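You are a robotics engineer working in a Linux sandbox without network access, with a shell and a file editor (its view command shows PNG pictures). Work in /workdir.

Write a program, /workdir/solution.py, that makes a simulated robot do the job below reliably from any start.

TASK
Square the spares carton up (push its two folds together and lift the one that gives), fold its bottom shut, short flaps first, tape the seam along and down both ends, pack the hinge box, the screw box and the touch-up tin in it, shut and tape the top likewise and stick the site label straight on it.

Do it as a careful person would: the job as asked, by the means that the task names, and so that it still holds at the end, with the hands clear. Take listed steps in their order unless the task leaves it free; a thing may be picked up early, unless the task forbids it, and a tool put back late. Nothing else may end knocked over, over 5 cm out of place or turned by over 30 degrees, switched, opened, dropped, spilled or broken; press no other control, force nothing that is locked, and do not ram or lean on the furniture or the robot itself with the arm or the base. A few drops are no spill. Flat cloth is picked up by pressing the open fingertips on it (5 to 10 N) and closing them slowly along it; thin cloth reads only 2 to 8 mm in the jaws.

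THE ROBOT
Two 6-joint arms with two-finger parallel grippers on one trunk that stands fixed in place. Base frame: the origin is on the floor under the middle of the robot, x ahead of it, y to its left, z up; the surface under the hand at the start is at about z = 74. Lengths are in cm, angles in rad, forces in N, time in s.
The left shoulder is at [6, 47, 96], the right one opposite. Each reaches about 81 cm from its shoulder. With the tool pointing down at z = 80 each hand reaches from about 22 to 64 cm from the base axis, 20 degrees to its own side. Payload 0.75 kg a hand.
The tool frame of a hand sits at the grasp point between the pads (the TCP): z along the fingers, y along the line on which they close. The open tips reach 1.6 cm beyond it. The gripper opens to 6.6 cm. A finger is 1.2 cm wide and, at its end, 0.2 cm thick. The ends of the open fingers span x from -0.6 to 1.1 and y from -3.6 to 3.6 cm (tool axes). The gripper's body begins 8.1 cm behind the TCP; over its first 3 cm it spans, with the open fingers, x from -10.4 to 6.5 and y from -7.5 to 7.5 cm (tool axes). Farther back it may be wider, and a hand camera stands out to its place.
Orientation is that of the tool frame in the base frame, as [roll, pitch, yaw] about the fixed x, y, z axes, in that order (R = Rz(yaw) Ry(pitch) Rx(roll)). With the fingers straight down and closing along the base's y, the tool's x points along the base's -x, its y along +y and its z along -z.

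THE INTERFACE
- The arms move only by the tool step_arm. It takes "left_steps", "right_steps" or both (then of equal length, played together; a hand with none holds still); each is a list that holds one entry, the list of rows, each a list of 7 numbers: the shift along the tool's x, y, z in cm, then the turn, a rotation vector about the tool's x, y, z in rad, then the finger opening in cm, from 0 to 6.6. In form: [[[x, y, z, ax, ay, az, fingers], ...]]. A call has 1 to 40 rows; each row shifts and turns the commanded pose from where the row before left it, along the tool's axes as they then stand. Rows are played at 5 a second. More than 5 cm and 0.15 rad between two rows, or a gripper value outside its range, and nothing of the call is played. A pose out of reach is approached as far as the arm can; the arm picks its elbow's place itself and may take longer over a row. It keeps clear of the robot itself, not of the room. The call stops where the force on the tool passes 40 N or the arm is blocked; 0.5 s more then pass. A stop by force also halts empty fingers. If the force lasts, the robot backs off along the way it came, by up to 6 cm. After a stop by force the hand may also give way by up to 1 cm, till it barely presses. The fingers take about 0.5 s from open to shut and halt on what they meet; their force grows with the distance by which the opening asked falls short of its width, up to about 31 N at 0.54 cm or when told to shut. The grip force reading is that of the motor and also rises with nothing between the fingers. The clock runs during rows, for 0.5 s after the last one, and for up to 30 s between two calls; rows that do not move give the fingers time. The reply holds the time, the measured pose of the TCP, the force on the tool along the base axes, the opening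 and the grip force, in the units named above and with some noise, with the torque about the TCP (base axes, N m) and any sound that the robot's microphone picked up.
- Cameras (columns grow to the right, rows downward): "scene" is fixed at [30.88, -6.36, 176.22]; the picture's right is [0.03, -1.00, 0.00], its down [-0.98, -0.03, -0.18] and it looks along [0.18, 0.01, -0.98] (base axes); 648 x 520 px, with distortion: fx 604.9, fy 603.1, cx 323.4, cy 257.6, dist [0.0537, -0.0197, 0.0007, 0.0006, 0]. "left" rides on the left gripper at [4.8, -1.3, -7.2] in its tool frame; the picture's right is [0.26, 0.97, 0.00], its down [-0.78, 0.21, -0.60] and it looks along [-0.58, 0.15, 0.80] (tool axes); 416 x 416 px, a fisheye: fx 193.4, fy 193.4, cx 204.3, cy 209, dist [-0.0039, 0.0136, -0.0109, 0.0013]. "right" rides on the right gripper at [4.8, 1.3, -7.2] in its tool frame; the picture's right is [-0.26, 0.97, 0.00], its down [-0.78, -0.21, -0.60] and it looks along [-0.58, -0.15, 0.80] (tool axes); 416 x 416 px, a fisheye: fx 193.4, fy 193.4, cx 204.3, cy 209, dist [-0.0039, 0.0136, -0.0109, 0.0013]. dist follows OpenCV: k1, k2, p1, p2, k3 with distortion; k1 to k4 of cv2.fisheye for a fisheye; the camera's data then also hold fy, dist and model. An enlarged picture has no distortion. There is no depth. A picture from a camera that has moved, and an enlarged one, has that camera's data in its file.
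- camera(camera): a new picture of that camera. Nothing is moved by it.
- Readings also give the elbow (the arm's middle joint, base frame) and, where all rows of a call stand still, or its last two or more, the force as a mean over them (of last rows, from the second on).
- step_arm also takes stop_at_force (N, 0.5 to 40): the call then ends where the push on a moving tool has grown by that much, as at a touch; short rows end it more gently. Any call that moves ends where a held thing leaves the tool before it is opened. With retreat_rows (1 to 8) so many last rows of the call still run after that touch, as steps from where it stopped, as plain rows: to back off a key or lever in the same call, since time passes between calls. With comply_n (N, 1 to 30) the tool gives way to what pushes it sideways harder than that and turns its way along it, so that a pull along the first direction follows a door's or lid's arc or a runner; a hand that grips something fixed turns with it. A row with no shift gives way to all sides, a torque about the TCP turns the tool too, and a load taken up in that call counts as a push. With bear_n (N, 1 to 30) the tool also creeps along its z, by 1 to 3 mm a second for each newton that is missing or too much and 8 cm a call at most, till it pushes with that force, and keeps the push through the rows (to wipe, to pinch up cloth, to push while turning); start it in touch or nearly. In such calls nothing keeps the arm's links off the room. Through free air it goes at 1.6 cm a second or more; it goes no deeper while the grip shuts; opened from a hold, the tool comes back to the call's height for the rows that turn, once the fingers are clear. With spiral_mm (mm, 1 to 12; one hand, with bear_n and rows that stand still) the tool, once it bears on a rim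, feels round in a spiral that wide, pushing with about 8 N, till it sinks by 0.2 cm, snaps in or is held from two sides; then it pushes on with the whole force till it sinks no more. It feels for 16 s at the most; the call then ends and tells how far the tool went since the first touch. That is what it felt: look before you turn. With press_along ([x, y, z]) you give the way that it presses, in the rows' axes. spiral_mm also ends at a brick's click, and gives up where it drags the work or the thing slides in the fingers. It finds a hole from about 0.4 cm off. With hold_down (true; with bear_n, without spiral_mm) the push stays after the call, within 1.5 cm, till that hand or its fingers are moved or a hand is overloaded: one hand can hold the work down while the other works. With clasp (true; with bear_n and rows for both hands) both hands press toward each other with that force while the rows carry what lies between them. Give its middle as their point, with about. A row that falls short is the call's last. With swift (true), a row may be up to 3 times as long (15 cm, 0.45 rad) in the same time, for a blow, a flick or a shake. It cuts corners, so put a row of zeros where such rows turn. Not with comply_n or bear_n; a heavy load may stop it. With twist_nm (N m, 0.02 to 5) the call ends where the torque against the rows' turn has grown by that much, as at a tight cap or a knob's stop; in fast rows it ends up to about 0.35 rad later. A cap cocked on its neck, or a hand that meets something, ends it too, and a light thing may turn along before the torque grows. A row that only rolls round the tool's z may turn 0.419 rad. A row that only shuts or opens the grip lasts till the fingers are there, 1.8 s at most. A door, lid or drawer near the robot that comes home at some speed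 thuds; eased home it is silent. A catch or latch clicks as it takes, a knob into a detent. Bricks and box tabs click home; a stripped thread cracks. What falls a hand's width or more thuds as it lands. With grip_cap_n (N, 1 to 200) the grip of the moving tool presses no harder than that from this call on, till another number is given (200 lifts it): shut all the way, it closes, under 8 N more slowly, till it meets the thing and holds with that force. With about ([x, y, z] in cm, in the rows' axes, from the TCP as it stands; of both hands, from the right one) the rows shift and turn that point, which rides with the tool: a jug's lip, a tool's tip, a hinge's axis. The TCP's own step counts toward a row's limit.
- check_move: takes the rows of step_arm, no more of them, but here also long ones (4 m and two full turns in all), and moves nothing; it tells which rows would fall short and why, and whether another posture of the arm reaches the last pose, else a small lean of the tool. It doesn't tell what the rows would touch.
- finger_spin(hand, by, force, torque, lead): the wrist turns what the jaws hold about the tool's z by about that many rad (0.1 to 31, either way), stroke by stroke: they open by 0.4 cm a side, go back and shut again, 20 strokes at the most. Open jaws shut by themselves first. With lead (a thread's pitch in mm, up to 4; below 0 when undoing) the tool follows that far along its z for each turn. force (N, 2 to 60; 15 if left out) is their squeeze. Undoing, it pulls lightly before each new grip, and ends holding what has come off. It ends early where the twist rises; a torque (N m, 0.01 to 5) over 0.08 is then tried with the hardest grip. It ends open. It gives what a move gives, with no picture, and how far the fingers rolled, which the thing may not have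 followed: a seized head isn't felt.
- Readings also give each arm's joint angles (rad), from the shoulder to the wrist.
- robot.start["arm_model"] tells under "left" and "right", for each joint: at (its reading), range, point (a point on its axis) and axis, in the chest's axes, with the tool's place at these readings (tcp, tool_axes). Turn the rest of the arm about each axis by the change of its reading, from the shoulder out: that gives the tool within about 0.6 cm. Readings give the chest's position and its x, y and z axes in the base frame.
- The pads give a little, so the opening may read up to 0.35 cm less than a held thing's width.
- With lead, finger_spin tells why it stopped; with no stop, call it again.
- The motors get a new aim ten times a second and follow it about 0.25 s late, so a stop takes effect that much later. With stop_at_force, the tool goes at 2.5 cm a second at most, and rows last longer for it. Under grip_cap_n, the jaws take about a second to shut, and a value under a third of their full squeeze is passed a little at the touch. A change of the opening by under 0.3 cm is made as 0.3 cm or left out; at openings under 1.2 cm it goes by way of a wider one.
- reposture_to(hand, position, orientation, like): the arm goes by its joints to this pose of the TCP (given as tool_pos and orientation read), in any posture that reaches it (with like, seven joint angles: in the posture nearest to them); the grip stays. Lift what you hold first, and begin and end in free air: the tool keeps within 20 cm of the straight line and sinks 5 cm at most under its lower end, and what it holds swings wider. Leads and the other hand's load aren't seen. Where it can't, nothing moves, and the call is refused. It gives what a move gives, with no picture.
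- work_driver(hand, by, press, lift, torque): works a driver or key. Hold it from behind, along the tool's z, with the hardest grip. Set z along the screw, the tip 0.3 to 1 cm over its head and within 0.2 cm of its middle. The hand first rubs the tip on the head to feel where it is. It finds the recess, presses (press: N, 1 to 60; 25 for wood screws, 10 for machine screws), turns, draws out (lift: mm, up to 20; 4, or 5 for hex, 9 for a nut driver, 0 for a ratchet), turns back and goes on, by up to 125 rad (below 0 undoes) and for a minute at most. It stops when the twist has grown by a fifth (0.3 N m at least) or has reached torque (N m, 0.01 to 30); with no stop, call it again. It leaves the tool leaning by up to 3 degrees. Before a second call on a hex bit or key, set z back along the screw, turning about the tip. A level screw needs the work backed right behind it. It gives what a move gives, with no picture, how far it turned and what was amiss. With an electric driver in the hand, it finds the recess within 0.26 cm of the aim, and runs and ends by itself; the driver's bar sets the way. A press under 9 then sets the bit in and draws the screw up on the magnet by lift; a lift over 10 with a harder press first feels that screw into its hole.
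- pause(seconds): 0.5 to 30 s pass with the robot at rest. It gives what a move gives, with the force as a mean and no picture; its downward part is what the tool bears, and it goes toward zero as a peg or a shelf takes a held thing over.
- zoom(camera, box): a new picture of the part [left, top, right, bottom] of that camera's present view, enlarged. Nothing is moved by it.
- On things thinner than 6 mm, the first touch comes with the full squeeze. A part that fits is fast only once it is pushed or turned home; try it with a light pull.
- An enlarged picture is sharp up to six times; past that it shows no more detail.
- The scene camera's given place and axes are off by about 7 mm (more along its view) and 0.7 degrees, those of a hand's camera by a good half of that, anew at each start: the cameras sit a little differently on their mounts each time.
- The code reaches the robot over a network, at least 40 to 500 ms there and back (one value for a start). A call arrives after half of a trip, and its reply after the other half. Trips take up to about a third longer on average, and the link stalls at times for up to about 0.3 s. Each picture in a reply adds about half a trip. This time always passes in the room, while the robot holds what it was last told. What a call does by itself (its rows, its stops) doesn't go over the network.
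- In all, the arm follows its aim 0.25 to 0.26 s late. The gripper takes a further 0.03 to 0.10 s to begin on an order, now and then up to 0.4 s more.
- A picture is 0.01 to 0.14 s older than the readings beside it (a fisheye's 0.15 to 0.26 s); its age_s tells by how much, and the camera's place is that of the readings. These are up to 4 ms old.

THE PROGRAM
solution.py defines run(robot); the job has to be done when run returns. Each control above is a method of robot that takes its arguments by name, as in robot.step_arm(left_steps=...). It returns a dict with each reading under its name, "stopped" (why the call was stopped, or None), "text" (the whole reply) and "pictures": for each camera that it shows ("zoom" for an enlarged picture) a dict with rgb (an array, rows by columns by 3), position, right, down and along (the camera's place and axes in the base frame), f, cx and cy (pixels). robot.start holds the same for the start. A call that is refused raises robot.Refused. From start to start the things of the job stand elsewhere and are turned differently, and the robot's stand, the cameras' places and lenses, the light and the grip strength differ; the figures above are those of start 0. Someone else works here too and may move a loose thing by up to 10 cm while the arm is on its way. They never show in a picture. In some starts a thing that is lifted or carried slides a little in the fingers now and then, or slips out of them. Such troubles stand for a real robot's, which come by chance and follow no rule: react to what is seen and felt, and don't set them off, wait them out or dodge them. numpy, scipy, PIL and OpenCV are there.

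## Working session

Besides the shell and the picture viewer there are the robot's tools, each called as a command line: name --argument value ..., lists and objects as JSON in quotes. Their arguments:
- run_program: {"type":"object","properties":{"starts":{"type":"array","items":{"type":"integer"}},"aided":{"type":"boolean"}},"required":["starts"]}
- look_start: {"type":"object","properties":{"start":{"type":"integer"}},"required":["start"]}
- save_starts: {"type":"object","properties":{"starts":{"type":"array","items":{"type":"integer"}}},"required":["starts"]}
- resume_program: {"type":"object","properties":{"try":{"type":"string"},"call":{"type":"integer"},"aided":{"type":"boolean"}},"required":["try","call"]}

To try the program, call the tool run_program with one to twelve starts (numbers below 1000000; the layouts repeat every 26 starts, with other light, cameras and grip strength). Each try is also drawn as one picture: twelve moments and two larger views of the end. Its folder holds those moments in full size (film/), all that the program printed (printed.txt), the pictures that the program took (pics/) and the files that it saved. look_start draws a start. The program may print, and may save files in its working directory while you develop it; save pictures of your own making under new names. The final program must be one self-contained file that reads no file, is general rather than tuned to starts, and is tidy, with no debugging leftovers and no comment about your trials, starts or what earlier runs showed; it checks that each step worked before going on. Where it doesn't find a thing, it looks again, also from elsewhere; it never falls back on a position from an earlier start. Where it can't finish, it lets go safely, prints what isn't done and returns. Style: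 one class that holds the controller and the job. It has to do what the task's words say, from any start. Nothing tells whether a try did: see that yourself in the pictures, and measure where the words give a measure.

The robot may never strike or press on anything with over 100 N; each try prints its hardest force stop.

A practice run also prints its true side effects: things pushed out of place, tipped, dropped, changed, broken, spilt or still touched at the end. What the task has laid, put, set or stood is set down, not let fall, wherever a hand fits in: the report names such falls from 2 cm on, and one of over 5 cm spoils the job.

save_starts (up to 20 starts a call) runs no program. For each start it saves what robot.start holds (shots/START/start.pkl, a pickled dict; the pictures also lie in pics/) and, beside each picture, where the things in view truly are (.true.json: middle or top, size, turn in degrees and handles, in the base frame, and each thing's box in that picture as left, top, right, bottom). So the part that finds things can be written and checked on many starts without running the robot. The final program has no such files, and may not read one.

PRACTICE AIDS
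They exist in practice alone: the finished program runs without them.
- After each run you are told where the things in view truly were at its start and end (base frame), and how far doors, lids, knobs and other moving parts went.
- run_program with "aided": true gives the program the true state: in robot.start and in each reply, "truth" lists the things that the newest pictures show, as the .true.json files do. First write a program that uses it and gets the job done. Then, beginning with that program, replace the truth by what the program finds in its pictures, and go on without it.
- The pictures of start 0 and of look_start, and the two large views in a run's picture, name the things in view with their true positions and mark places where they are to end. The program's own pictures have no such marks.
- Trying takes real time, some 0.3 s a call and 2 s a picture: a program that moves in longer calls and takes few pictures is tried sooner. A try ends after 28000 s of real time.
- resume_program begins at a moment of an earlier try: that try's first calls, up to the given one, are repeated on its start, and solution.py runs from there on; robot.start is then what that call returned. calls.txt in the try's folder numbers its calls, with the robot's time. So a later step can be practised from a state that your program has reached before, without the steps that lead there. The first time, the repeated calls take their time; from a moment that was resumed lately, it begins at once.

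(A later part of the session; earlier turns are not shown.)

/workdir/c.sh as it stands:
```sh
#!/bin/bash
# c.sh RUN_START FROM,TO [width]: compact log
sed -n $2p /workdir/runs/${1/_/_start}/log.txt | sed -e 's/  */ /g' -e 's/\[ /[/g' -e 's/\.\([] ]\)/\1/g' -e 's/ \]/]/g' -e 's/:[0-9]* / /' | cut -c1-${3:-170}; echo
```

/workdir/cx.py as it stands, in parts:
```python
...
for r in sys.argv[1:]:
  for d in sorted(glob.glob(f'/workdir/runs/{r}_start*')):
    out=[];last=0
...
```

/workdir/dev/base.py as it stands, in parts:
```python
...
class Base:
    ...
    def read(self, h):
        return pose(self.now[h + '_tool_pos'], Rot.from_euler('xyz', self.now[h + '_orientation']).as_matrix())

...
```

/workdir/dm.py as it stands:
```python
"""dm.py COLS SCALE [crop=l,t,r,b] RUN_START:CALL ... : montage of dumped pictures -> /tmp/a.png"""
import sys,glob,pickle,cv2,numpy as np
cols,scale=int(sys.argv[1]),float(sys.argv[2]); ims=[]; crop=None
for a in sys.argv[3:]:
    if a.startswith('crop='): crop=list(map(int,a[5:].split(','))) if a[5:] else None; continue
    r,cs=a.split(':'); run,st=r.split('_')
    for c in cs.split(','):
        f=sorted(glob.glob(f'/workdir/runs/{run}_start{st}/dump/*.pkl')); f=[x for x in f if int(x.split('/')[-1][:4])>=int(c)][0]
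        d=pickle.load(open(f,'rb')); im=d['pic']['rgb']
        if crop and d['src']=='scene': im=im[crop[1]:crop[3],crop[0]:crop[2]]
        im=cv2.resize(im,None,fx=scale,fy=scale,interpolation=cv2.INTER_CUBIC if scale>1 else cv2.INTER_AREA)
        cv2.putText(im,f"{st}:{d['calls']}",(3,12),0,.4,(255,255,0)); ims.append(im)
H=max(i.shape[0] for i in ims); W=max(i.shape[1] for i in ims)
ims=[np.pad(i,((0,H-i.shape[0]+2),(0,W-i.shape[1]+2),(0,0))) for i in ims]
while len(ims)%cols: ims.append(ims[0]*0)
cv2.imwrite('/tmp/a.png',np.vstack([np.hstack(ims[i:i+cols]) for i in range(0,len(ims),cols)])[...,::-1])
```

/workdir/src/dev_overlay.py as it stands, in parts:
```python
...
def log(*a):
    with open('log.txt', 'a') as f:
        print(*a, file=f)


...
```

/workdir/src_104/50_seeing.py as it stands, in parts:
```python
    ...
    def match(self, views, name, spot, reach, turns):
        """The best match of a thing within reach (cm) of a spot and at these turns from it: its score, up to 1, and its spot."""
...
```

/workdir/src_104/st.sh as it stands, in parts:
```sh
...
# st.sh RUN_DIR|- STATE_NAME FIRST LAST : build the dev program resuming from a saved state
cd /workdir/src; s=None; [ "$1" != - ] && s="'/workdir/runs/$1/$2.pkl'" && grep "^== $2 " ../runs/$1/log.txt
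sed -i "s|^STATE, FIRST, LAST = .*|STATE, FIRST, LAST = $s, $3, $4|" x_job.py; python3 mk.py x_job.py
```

```bash
cd /workdir; ./c.sh 110_136 128,134 230; ./c.sh 110_141 385,452 170 | grep -v "let_go\|review"
```

```text
[142] transform R p[30.8 -41.5 111] e[0 -0.1 -0.1] F[4 0 3] w4.03
 identify inverted [('lying', np.float64(0.06)), ('lying', np.float64(0.2)), ('inverted', np.float64(0.62)), ('inverted', np.float64(0.64)), ('lying', np.float64(0.11)), ('lying', np.float64(0.17)), ('lying', np.float64(0.06)), ('
 T bbf=1 fbf=1 lbf=-6 rbf=-5 rtf=-1 lw=89 rw=89 | spares [31.3, -5.5, 87.6] y-91.0 t90 | inside [40.0, -5.7, 92.1] y-91.0 tNone
== 5 call 144 t 328
#### 5 fold_shorts t=328 cpu=23 mem=219
 tight carry l5reach=0.4
TROUBLE the work is out of reach [('fold_shorts', 1914), ('carry', 1908), ('approach', 1620)]

[369] pick L p[31.6 27.7 76.4] e[-0.2 0.1 -0] F[-1 1 3] w4.7
[370] pick L p[31.9 27.5 84.4] e[0.1 -0.1 0] F[-0 -0 -6] w4.7
[371] pack L p[41.1 -1.6 97.1] e[-0.4 -0.3 -0.3] F[-5 11 -5] w4.7
 find upright share [0.85] [39.8 -1.2 90.3 93 0.8 1.3 -2.3 2.3] true [39.2 -2 91 87.9 1.2 -1.2 -1.4 -0.5]
[374] put L p[42.2 5.4 80] e[0.2 0.1 0] F[0 -1 1] w4.7
[375] put L p[42.2 5.4 78] e[0.1 0 -0] F[0 -1 1] w4.7
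[376] put L p[42.2 5.4 77.9] e[0.1 0.1 -0.1] F[-0 -1 2] w5.9
[377] put L p[41.7 -1.2 97.6] e[0.2 0.2 0.3] F[-5 9 -3] w5.9
 T bbf=90 fbf=90 lbf=90 rbf=90 btf=-0 ftf=-1 ltf=1 rtf=-2 bw=92 lw=88 rw=88 | spares [30.4, -1.7, 79.2] y91.0 t90
== 11 call 377 t 784
#### 11 pack_tin t=784 cpu=43 mem=219
[378] pick L p[42.1 31.9 85.4] e[0.1 0.2 0] F[0 -2 3] w6.6
[379] pick L p[41.8 31.7 80.8] e[-0.2 -0 -0.1] F[-0 0 2] w6.6
 find tin FAILED share [0.31 0] [42 31.7 -0.2] true [41.3 31.5 82]
[381] pick L p[31.4 42 110.8] e[-0 -0 0] F[1 -1 -2] w6.6
 find tin share [1] [41.8 31.7 -0.2] true [41.3 31.5 82]
[384] pick L p[41.8 31.9 85.5] e[0.1 0.2 0.1] F[1 -1 4] w6.6
[385] pick L p[41.7 31.6 80.8] e[-0 -0.1 -0.1] F[1 -1 3] w6.6
[386] pick L p[41.6 31.7 76.2] e[-0.2 0 -0.2] F[-3 1 3] w6.6
[387] pick L p[41.8 31.7 76.3] e[-0 -0 -0.1] F[-2 2 4] w4.99
[388] pick L p[41.8 31.7 84.5] e[0 0 0.1] F[1 -0 -5] w4.99
[389] pack L p[41.1 -1.6 96.9] e[-0.4 -0.3 -0.3] F[-5 11 -3] w4.99
 find upright share [0.86] [39.7 -1.1 90.3 93.1 0.2 1.7 0.7 2] true [39.1 -1.6 91 87.9 1.2 -1.5 -1.4 -0.5]
[392] put L p[42.5 -1.1 79.1] e[0.4 0.3 -0.2] F[0 -1 1] w4.99
[393] put L p[42.5 -1.2 77.5] e[0.4 0.1 0.2] F[-2 2 6] w4.99
[394] put L p[42.3 -1.2 77.1] e[0.2 0.1 -0.1] F[1 -2 3] w6.18
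[395] put L p[41.9 -1 97.4] e[0.4 0.4 0.1] F[1 -2 -3] w6.19
 T bbf=90 fbf=90 lbf=90 rbf=90 btf=-0 ftf=-1 ltf=1 rtf=-2 bw=92 lw=88 rw=88 | spares [30.4, -1.7, 79.2] y91.0 t90
== 12 call 395 t 818
#### 12 fold_shorts t=818 cpu=44 mem=219
[396] fold_shorts L p[40.1 12.7 98.3] e[0.3 0.5 -0.1] F[7 -6 1] w3.9
[397] fold_shorts R p[40.1 -14.7 98.5] e[0 0.1 0] F[-5 -4 -1] w4.04
 find upright share [0.95] [39.8 -1.1 90.3 92.3 -0.2 1.5 -1.3 1.7] true [39.1 -1.7 91 87.9 1.2 -1.5 -1.4 -0.5]
[401] fold_shorts L p[41 4 82.1] e[-0.1 0 -0.1] F[-1 -5 14] w3.81 R p[40.7 -6.9 82.4] e[0.2 -0.3 0.2] F[-2 4 12] w3.94
[402] fold_shorts L p[40.3 4.3 90.9] e[0.1 -0 0.3] F[1 -1 -3] w3.9 R p[39.8 -7.3 91.1] e[0.2 -0.2 0.5] F[2 1 -2] w4.04
[403] fold_shorts L p[40.3 6.1 97.5] e[0.2 -0.2 0.2] F[2 -1 -2] w3.9 R p[39.9 -9.4 97.8] e[0.1 -0.4 0.5] F[1 0 -2] w4.04
 find upright share [0.96] [39.6 -1.4 89.7 92.9 66.8 65.8 -1.6 0.8] true [38.9 -2 90 87.9 67.8 66.9 -1.4 -0.5]
 confirm lit card 999998
 T ltf=68 rtf=67 lw=88 | inside [38.9, -2.0, 74.8] y90.0 tNone | spares [30.2, -2.0, 79.2] y90.0 t90
== 13 call 407 t 837
#### 13 shut t=837 cpu=45 mem=219
[408] carry L p[48.4 6 95.6] e[0.1 0 -0.3] F[-7 5 -0] w3.9
[409] carry R p[31.1 -6.2 96.6] e[0.3 0.2 -0.2] F[-2 -5 -1] w4.04
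 find upright share [0.97] [39.6 -1.3 90.3 92.2 67.7 68.2 -0.8 1.2] true [38.9 -2 90 87.9 67.8 66.9 -1.4 -0.5]
[413] carry L p[48.3 2.6 91.1] e[-0 -0 0.2] F[-6 4 -0] w3.9 R p[31 -5.6 90.9] e[0.2 -0.2 -0] F[0 0 3] w4.04
[414] carry L p[48.3 2.5 91] e[0 -0 0.1] F[-8 5 2] w0.25 R p[30.9 -5.5 90.7] e[0.1 -0.2 -0.2] F[-1 -2 3] w0.24
[415] carry L p[48.3 2.5 91] e[0 -0 0.1] F[-8 6 0] w0.25 R p[30.9 -5.5 90.7] e[0.1 -0.2 -0.2] F[-0 -2 4] w0.24
[416] carry L p[40.2 -5.2 91.9] e[-0.4 -0.2 -0.2] F[-3 4 -2] w0.25 R p[34.5 -23.5 92] e[-0.4 -0.2 -0.1] F[7 6 -4] w0.24
[417] carry L p[40.3 -5.3 91.1] e[-0.3 -0.2 0.1] F[-2 -0 3] w0.25 R p[34.7 -23.5 90.9] e[-0.2 -0.2 -0.1] F[-2 0 2] w0.24
[418] carry L p[40.7 -5 90.9] e[0.1 0 -0.1] F[-0 1 1] w3.55 R p[34.9 -23.7 90.9] e[-0 -0.4 -0.1] F[-1 0 2] w3.54
[419] carry L p[38.3 -2.7 96.1] e[0.2 0 0.3] F[4 -7 -1] w3.55 R p[35.8 -24.5 96.9] e[0.1 -0.5 0.1] F[1 1 -4] w3.54
 find upright share [0.84] [37.3 -14.4 138.8 91.9 66.8 65.8 -0.6 1.9] true [37 -14.9 138 87.9 67.7 66.8 -0.4 0.2]
[424] fold_longs L p[32.4 2.2 93] e[0.5 0.2 -0.2] F[-2 4 2] w4.05
[425] fold_longs R p[37.1 -14.2 96.3] e[-0 0.5 0.3] F[-3 -4 0] w3.54
 find upright share [1] [37.4 -14.4 138.7 91.8 64.5 69.2 0.7 0.1] true [37 -14.9 138 87.9 67.7 66.8 -0.4 0.2]
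[429] fold_longs L p[35.8 -1.4 90.5] e[-0.2 0.2 -0.2] F[-3 5 1] w4.05
[430] fold_longs L p[35.8 -1.5 90.5] e[-0.1 0.1 -0.2] F[-3 3 2] w0.25
[431] fold_longs R p[38.5 -13.4 86] e[0.1 -0.2 -0.2] F[0 0 2] w3.54
[432] fold_longs R p[38.5 -13.2 86.8] e[0.1 -0.1 0.6] F[-6 -8 18] w6.0
 NOTE 433 stopped in row 7 (right hand) the force on the tool passed its limit at 40 N (the readings are from after the stop); the commanded pose is now the measured one
[433] fold_longs R p[39.2 -12.8 86.7] e[0 0 0] F[0 1 2] w5.55
TROUBLE a move ended early stopped in row 7 (right hand): the force on the tool passed its limit at 40 N (the readings are from after the stop); the commanded pose is now
 T bbf=90 fbf=90 lbf=90 btf=1 ftf=-0 ltf=63 rtf=62 bw=92 lw=88 rw=88 | inside [37.5, -14.5, 74.8] y138.0 tNone | spares [31.8, -21.0, 79.2] y138.0 t90
```

```bash
cd /workdir; cat > wd.py <<'E'
"""wd.py RUN... : the wedge step of tucking"""
import sys,glob,re
for r in sys.argv[1:]:
  for d in sorted(glob.glob(f'/workdir/runs/{r}_start*')):
    L=open(d+'/log.txt').read().split('\n')
    for i,l in enumerate(L):
        if re.match(r'\[\d+\] fold_longs:\d+ L [^R]* w0\.2\d?$',l) and re.match(r'\[\d+\] fold_longs:\d+ R .* w3\.\d+$',L[i+1]) and ' R ' in L[i+3]:
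            f=[x for x in L[i-6:i] if 'find' in x][-1]; t=re.findall(r'\[([^\]]*)\]',f); 
            g=lambda s:re.sub(r'\s+',' ',re.sub(r'\.(?=[\s\]])','',s[s.index(' e['):])).replace('[ ','[')
            nxt=[x for x in L[i:i+22] if 'find' in x]
            print(d.split('/')[-1].replace('start',''),f.split()[1][:3],' '.join(t[-1].split()[3:6]),'|',g(L[i+2]),'|',g(L[i+3]),'|',nxt and ' '.join(re.findall(r'\[([^\]]*)\]',nxt[0])[-1].split()[4:]))
E
python3 wd.py 110 104 101 | sort -k2,2 -s | cut -c1-150 | tail -32; grep -n "def finger_balls" -A22 src/10_geom.py; python3 dm.py 3 1 crop=160,120,576,460 110_141:426,427,434
```

```text
104_27 inv 89.1 74.1 72.3 |  e[0 -0 0.1] F[-2 -2 11] w5.8 |  e[0.1 -0.4 -0.5] F[1 -0 -1] w6.16 | 85. 85.9 -0.4 32.
104_33 inv 88.8 73.3 72.2 |  e[0.3 0 0.2] F[0 -0 12] w5.81 |  e[0.3 -0.3 -0.6] F[1 -0 -1] w6.04 | 85. 86. 0.1 32.3
104_36 inv 89. 73.5 72.1 |  e[-0.1 0.1 0.3] F[-1 -2 10] w5.92 |  e[0.2 -0.4 -0.4] F[1 -2 -1] w6.22 | 82.2 88.5 -0.9 32.4
104_40 inv 89.8 74. 72.7 |  e[-0 -0.2 0.2] F[-2 -2 10] w5.88 |  e[0.1 -0.5 -0.5] F[2 -1 -1] w6.22 | 84.5 86.6 -0.4 32.8
104_44 inv 87.7 74.5 74. |  e[0.1 0.1 0.2] F[-0 0 10] w5.92 |  e[0.2 -0.3 -0.3] F[1 0 0] w6.28 | 82.3 88.5 -0.4 32.9
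104_50 inv 88.2 72.2 71.5 |  e[-0 -0.2 0.5] F[-0 -2 13] w6.14 |  e[-0 -0.5 -0.3] F[-1 -4 -4] w5.87 | 82. 88.5 -0.6 31.8
101_27 inv 89.3 73.3 71.7 |  e[-0.1 -0.1 0.1] F[-1 -2 11] w5.84 |  e[-0 -0.4 -0.5] F[1 -1 -2] w6.12 | 83.8 87.2 -0.7 32.3
101_33 inv 88.1 73.4 71.8 |  e[0.1 -0.1 0.1] F[-1 -2 9] w5.81 |  e[0.1 -0.6 -0.5] F[1 -2 -1] w6.04 | 83.3 87.7 -1.1 32.4
101_36 inv 88. 73.9 72.9 |  e[-0 -0.1 0.2] F[-1 -2 10] w5.88 |  e[0.1 -0.5 -0.4] F[1 -2 -1] w6.22 | 82.1 88.5 -1.1 32.3
101_39 inv 87.7 72.2 72.2 |  e[-0.2 -0.5 0.4] F[-2 -2 9] w6.06 |  e[-0.1 -0.8 -0.3] F[2 0 -1] w6.29 | 82.1 88.4 -0.4 31.5
101_44 inv 89.7 73.3 73.1 |  e[0.1 0.1 0.3] F[-2 -2 13] w5.91 |  e[0.3 -0.3 -0.5] F[1 -1 -1] w6.25 | 82.3 88.5 -0.3 32.5
101_50 inv 88.8 72.4 71.4 |  e[-0.1 -0.2 0.5] F[-1 -3 14] w6.14 |  e[-0 -0.2 -0 ] F[0 1 -3] w4.78 | 82. 88.5 -0.4 32.
101_71 inv 87.7 73.1 73.4 |  e[-0 -0 0.1] F[-2 -1 11] w5.72 |  e[0 -0.2 -0.4] F[1 -2 -2] w5.67 | 82.1 88.5 -0.8 32.4
110_130 upr 87.9 70.2 69.3 |  e[0.1 -0 0.6] F[-1 -0 14] w6.17 |  e[-0.1 -0.2 -0.5] F[0 0 -2] w6.13 | 82.5 88.4 -0.1 32.8
110_131 upr 88.1 68.4 67.4 |  e[0.1 -0.1 0.5] F[-7 -7 16] w6.11 |  e[0.4 0.1 0.2] F[2 2 1] w4.0 | 82.6 88.2 0.1 32.1
110_132 upr 88. 68.1 67.3 |  e[-0.1 -0.1 0.5] F[-6 -5 14] w6.04 |  e[-0.1 -0.2 -0.2] F[-0 2 -2] w4.29 | 82.6 88.3 0.1 32.2
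110_133 upr 90.5 68. 67.4 |  e[-0.1 -0 0.7] F[-4 -4 12] w6.18 |  e[0.1 0.2 0.2] F[2 1 -2] w4.29 | 86.4 84.7 -0.1 32.6
110_134 upr 89.2 68. 67.2 |  e[-0 0.1 0.6] F[-4 -4 15] w5.96 |  e[-0.1 -0 -0.3] F[0 1 3] w4.22 | 84.3 86.6 0.7 32.
110_135 upr 87.9 67.9 67.1 |  e[0.1 -0.1 0.5] F[-4 -4 14] w6.01 |  e[0.2 -0.2 0.3] F[3 2 1] w4.04 | 82.5 88.4 -0.1 32.6
110_137 upr 88. 68.7 68. |  e[0.1 0.2 0.6] F[-5 -5 13] w6.14 |  e[0.2 0.2 0.1] F[1 4 -2] w4.29 | 82.5 88.3 0.1 32.3
110_138 upr 88. 68.1 67. |  e[-0 -0 0.6] F[-3 -4 13] w6.15 |  e[0.1 -0 0.1] F[0 2 -1] w4.4 | 82.4 88.3 -0.2 32.
110_139 upr 88. 69.9 68.9 |  e[-0 -0 0.5] F[-3 -4 13] w6.0 |  e[-0.1 -0.2 -0.4] F[1 1 -1] w6.0 | 82.3 88.3 -0.1 31.8
110_140 upr 88. 69.6 68.6 |  e[-0.1 -0.3 0.5] F[-8 -8 14] w6.03 |  e[-0.1 -0.4 -0.3] F[2 1 0] w6.07 | 82.6 88.4 -0.3 32.8
104_27 upr 89.9 68.3 67.4 |  e[-0 -0 0.3] F[-3 -2 13] w5.92 |  e[-0 -0 -0.2] F[2 2 -1] w4.28 | 85.3 85.4 -0.2 31.5
104_33 upr 89.2 68.4 67.5 |  e[-0.2 0 0.3] F[-7 -6 12] w5.85 |  e[-0.1 0 -0.2] F[3 4 1] w4.03 | 84.2 86.3 -0.1 30.9
104_36 upr 88.1 68.5 67.6 |  e[0 0 0.4] F[-6 -5 14] w5.96 |  e[0.1 0 -0.3] F[-0 3 -1] w4.49 | 82.5 88.3 0.3 31.9
104_40 upr 89.3 68.8 68. |  e[-0 -0.1 0.5] F[-2 -2 13] w5.99 |  e[-0.2 0 -0.3] F[2 0 -4] w5.21 | 84.5 86.4 -0.2 32.4
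104_50 upr 88. 68. 67.1 |  e[0.1 -0 0.5] F[-4 -5 14] w6.14 |  e[0.3 0.1 0.2] F[1 2 0] w4.08 | 82.3 88.3 0.4 31.8
101_33 upr 88.3 68.6 68.1 |  e[0.1 0 0.3] F[-2 -2 11] w5.89 |  e[0.1 -0 -0.1] F[2 2 -1] w4.48 | 83. 87.9 0.7 32.
101_36 upr 87.9 68.4 67.6 |  e[-0 -0.1 0.4] F[-3 -3 16] w5.92 |  e[0.1 -0.1 -0.3] F[2 2 -1] w3.99 | 82.4 88.4 0.3 32.6
101_44 upr 88. 69.2 68.2 |  e[-0 -0.2 0.4] F[-4 -3 16] w5.97 |  e[-0.1 -0.1 -0.4] F[1 3 4] w4.6 | 82.4 88.3 0.3 32.1
101_71 upr 87.9 71.2 70.4 |  e[0.1 -0.1 0.1] F[-4 -4 14] w5.7 |  e[0 -0.2 -0.4] F[1 1 -1] w5.75 | 82.6 88.4 -0.1 33.
198:def finger_balls(jaw):
199-    """The fingers as balls (x, y, z, radius) in the tool frame."""
200-    finger = np.array([(0.2, 0.1, 1.1, 0.6), (0.1, 0.3, 0.2, 0.85), (-0.2, 0.5, -1.0, 1.25), (-0.6, 0.8, -2.7, 1.7), (-1.1, 1.8, -5.6, 2.7)])
201-    finger[:, 1] += jaw / 2
202-    return np.vstack([finger, finger * [1, -1, 1, 1]])
203-
204-
205-def hand_balls(hand, jaw):
206-    eye = -1.3 * SIDE[hand]
207-    rail = [(0, y, -9.5, 1.7) for y in (-5.8, -3, 0, 3, 5.8)]
208-    body = [(-7.4, 0, -11.9, 3.7), (-4, 0, -12.5, 2.2), (4.8, eye, -8.2, 1.8), (3.2, eye, -10.5, 2.0), (0, 0, -13, 3.7), (0, 0, -17, 3.7)]
209-    return np.vstack([finger_balls(jaw), rail, body])
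210-
211-
212-def carried(T, balls):
213-    return np.column_stack([app(T, balls[:, :3]), balls[:, 3]])
214-
215-
216-def block(T, size):
217-    """An obstacle, which is a list of boxes: one of this size about the frame T."""
218-    return [(inv(T), np.asarray(size, float) / 2)]
219-
220-
```

View /tmp/a.png

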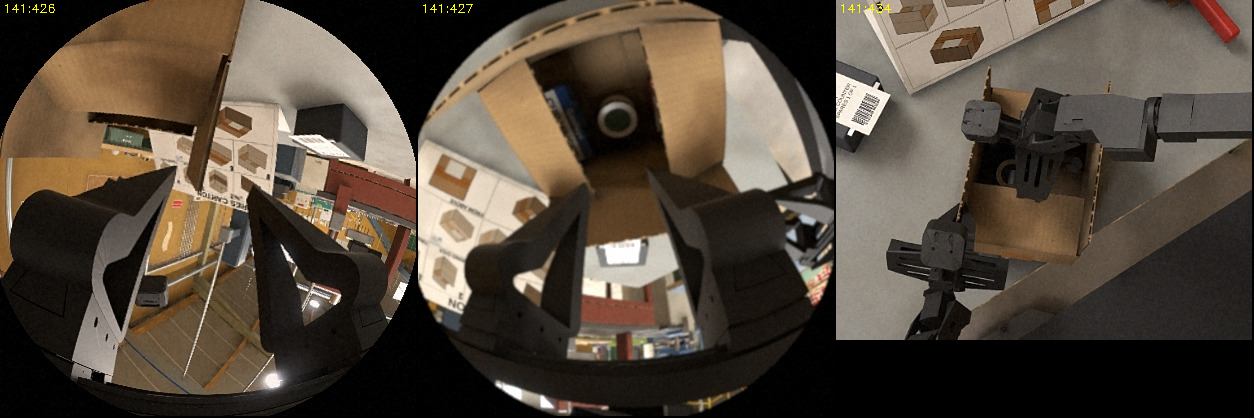

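```bash
cd /workdir; ls; ls src; wc -l src/*.py; [ -d src_110 ] || cp -r src src_110
```

```text
bl.py
c.sh
cl.py
cx.py
dev
dm.py
last.sh
layouts.pkl
lv.py
mont.py
pics
pk.py
pm.py
runs
shots
sn.py
solution.py
src
src_097
src_099
src_104
start0
sum.sh
sv.py
tl.sh
tp.py
tt.sh
wd.py
10_geom.py
20_shapes.py
25_scripts.py
30_vision.py
40_motion.py
45_planning.py
50_seeing.py
55_finding.py
60_job.py
90_run.py
dev_overlay.py
dry.py
dryall.sh
ed.py
ev.py
fake.py
gv.py
mk.py
pl.py
st.sh
vz.py
x_collect.py
x_crease.py
x_cut.py
x_flip.py
x_job.py
x_label.py
x_lever.py
x_tape.py
   241 src/10_geom.py
   117 src/20_shapes.py
   518 src/25_scripts.py
   180 src/30_vision.py
   243 src/40_motion.py
    95 src/45_planning.py
   136 src/50_seeing.py
   155 src/55_finding.py
   509 src/60_job.py
     4 src/90_run.py
   235 src/dev_overlay.py
    40 src/dry.py
     7 src/ed.py
    20 src/ev.py
    44 src/fake.py
    17 src/gv.py
     6 src/mk.py
    34 src/pl.py
    42 src/vz.py
    52 src/x_collect.py
    20 src/x_crease.py
    35 src/x_cut.py
    17 src/x_flip.py
    20 src/x_job.py
    16 src/x_label.py
    49 src/x_lever.py
    32 src/x_tape.py
  2884 total
```

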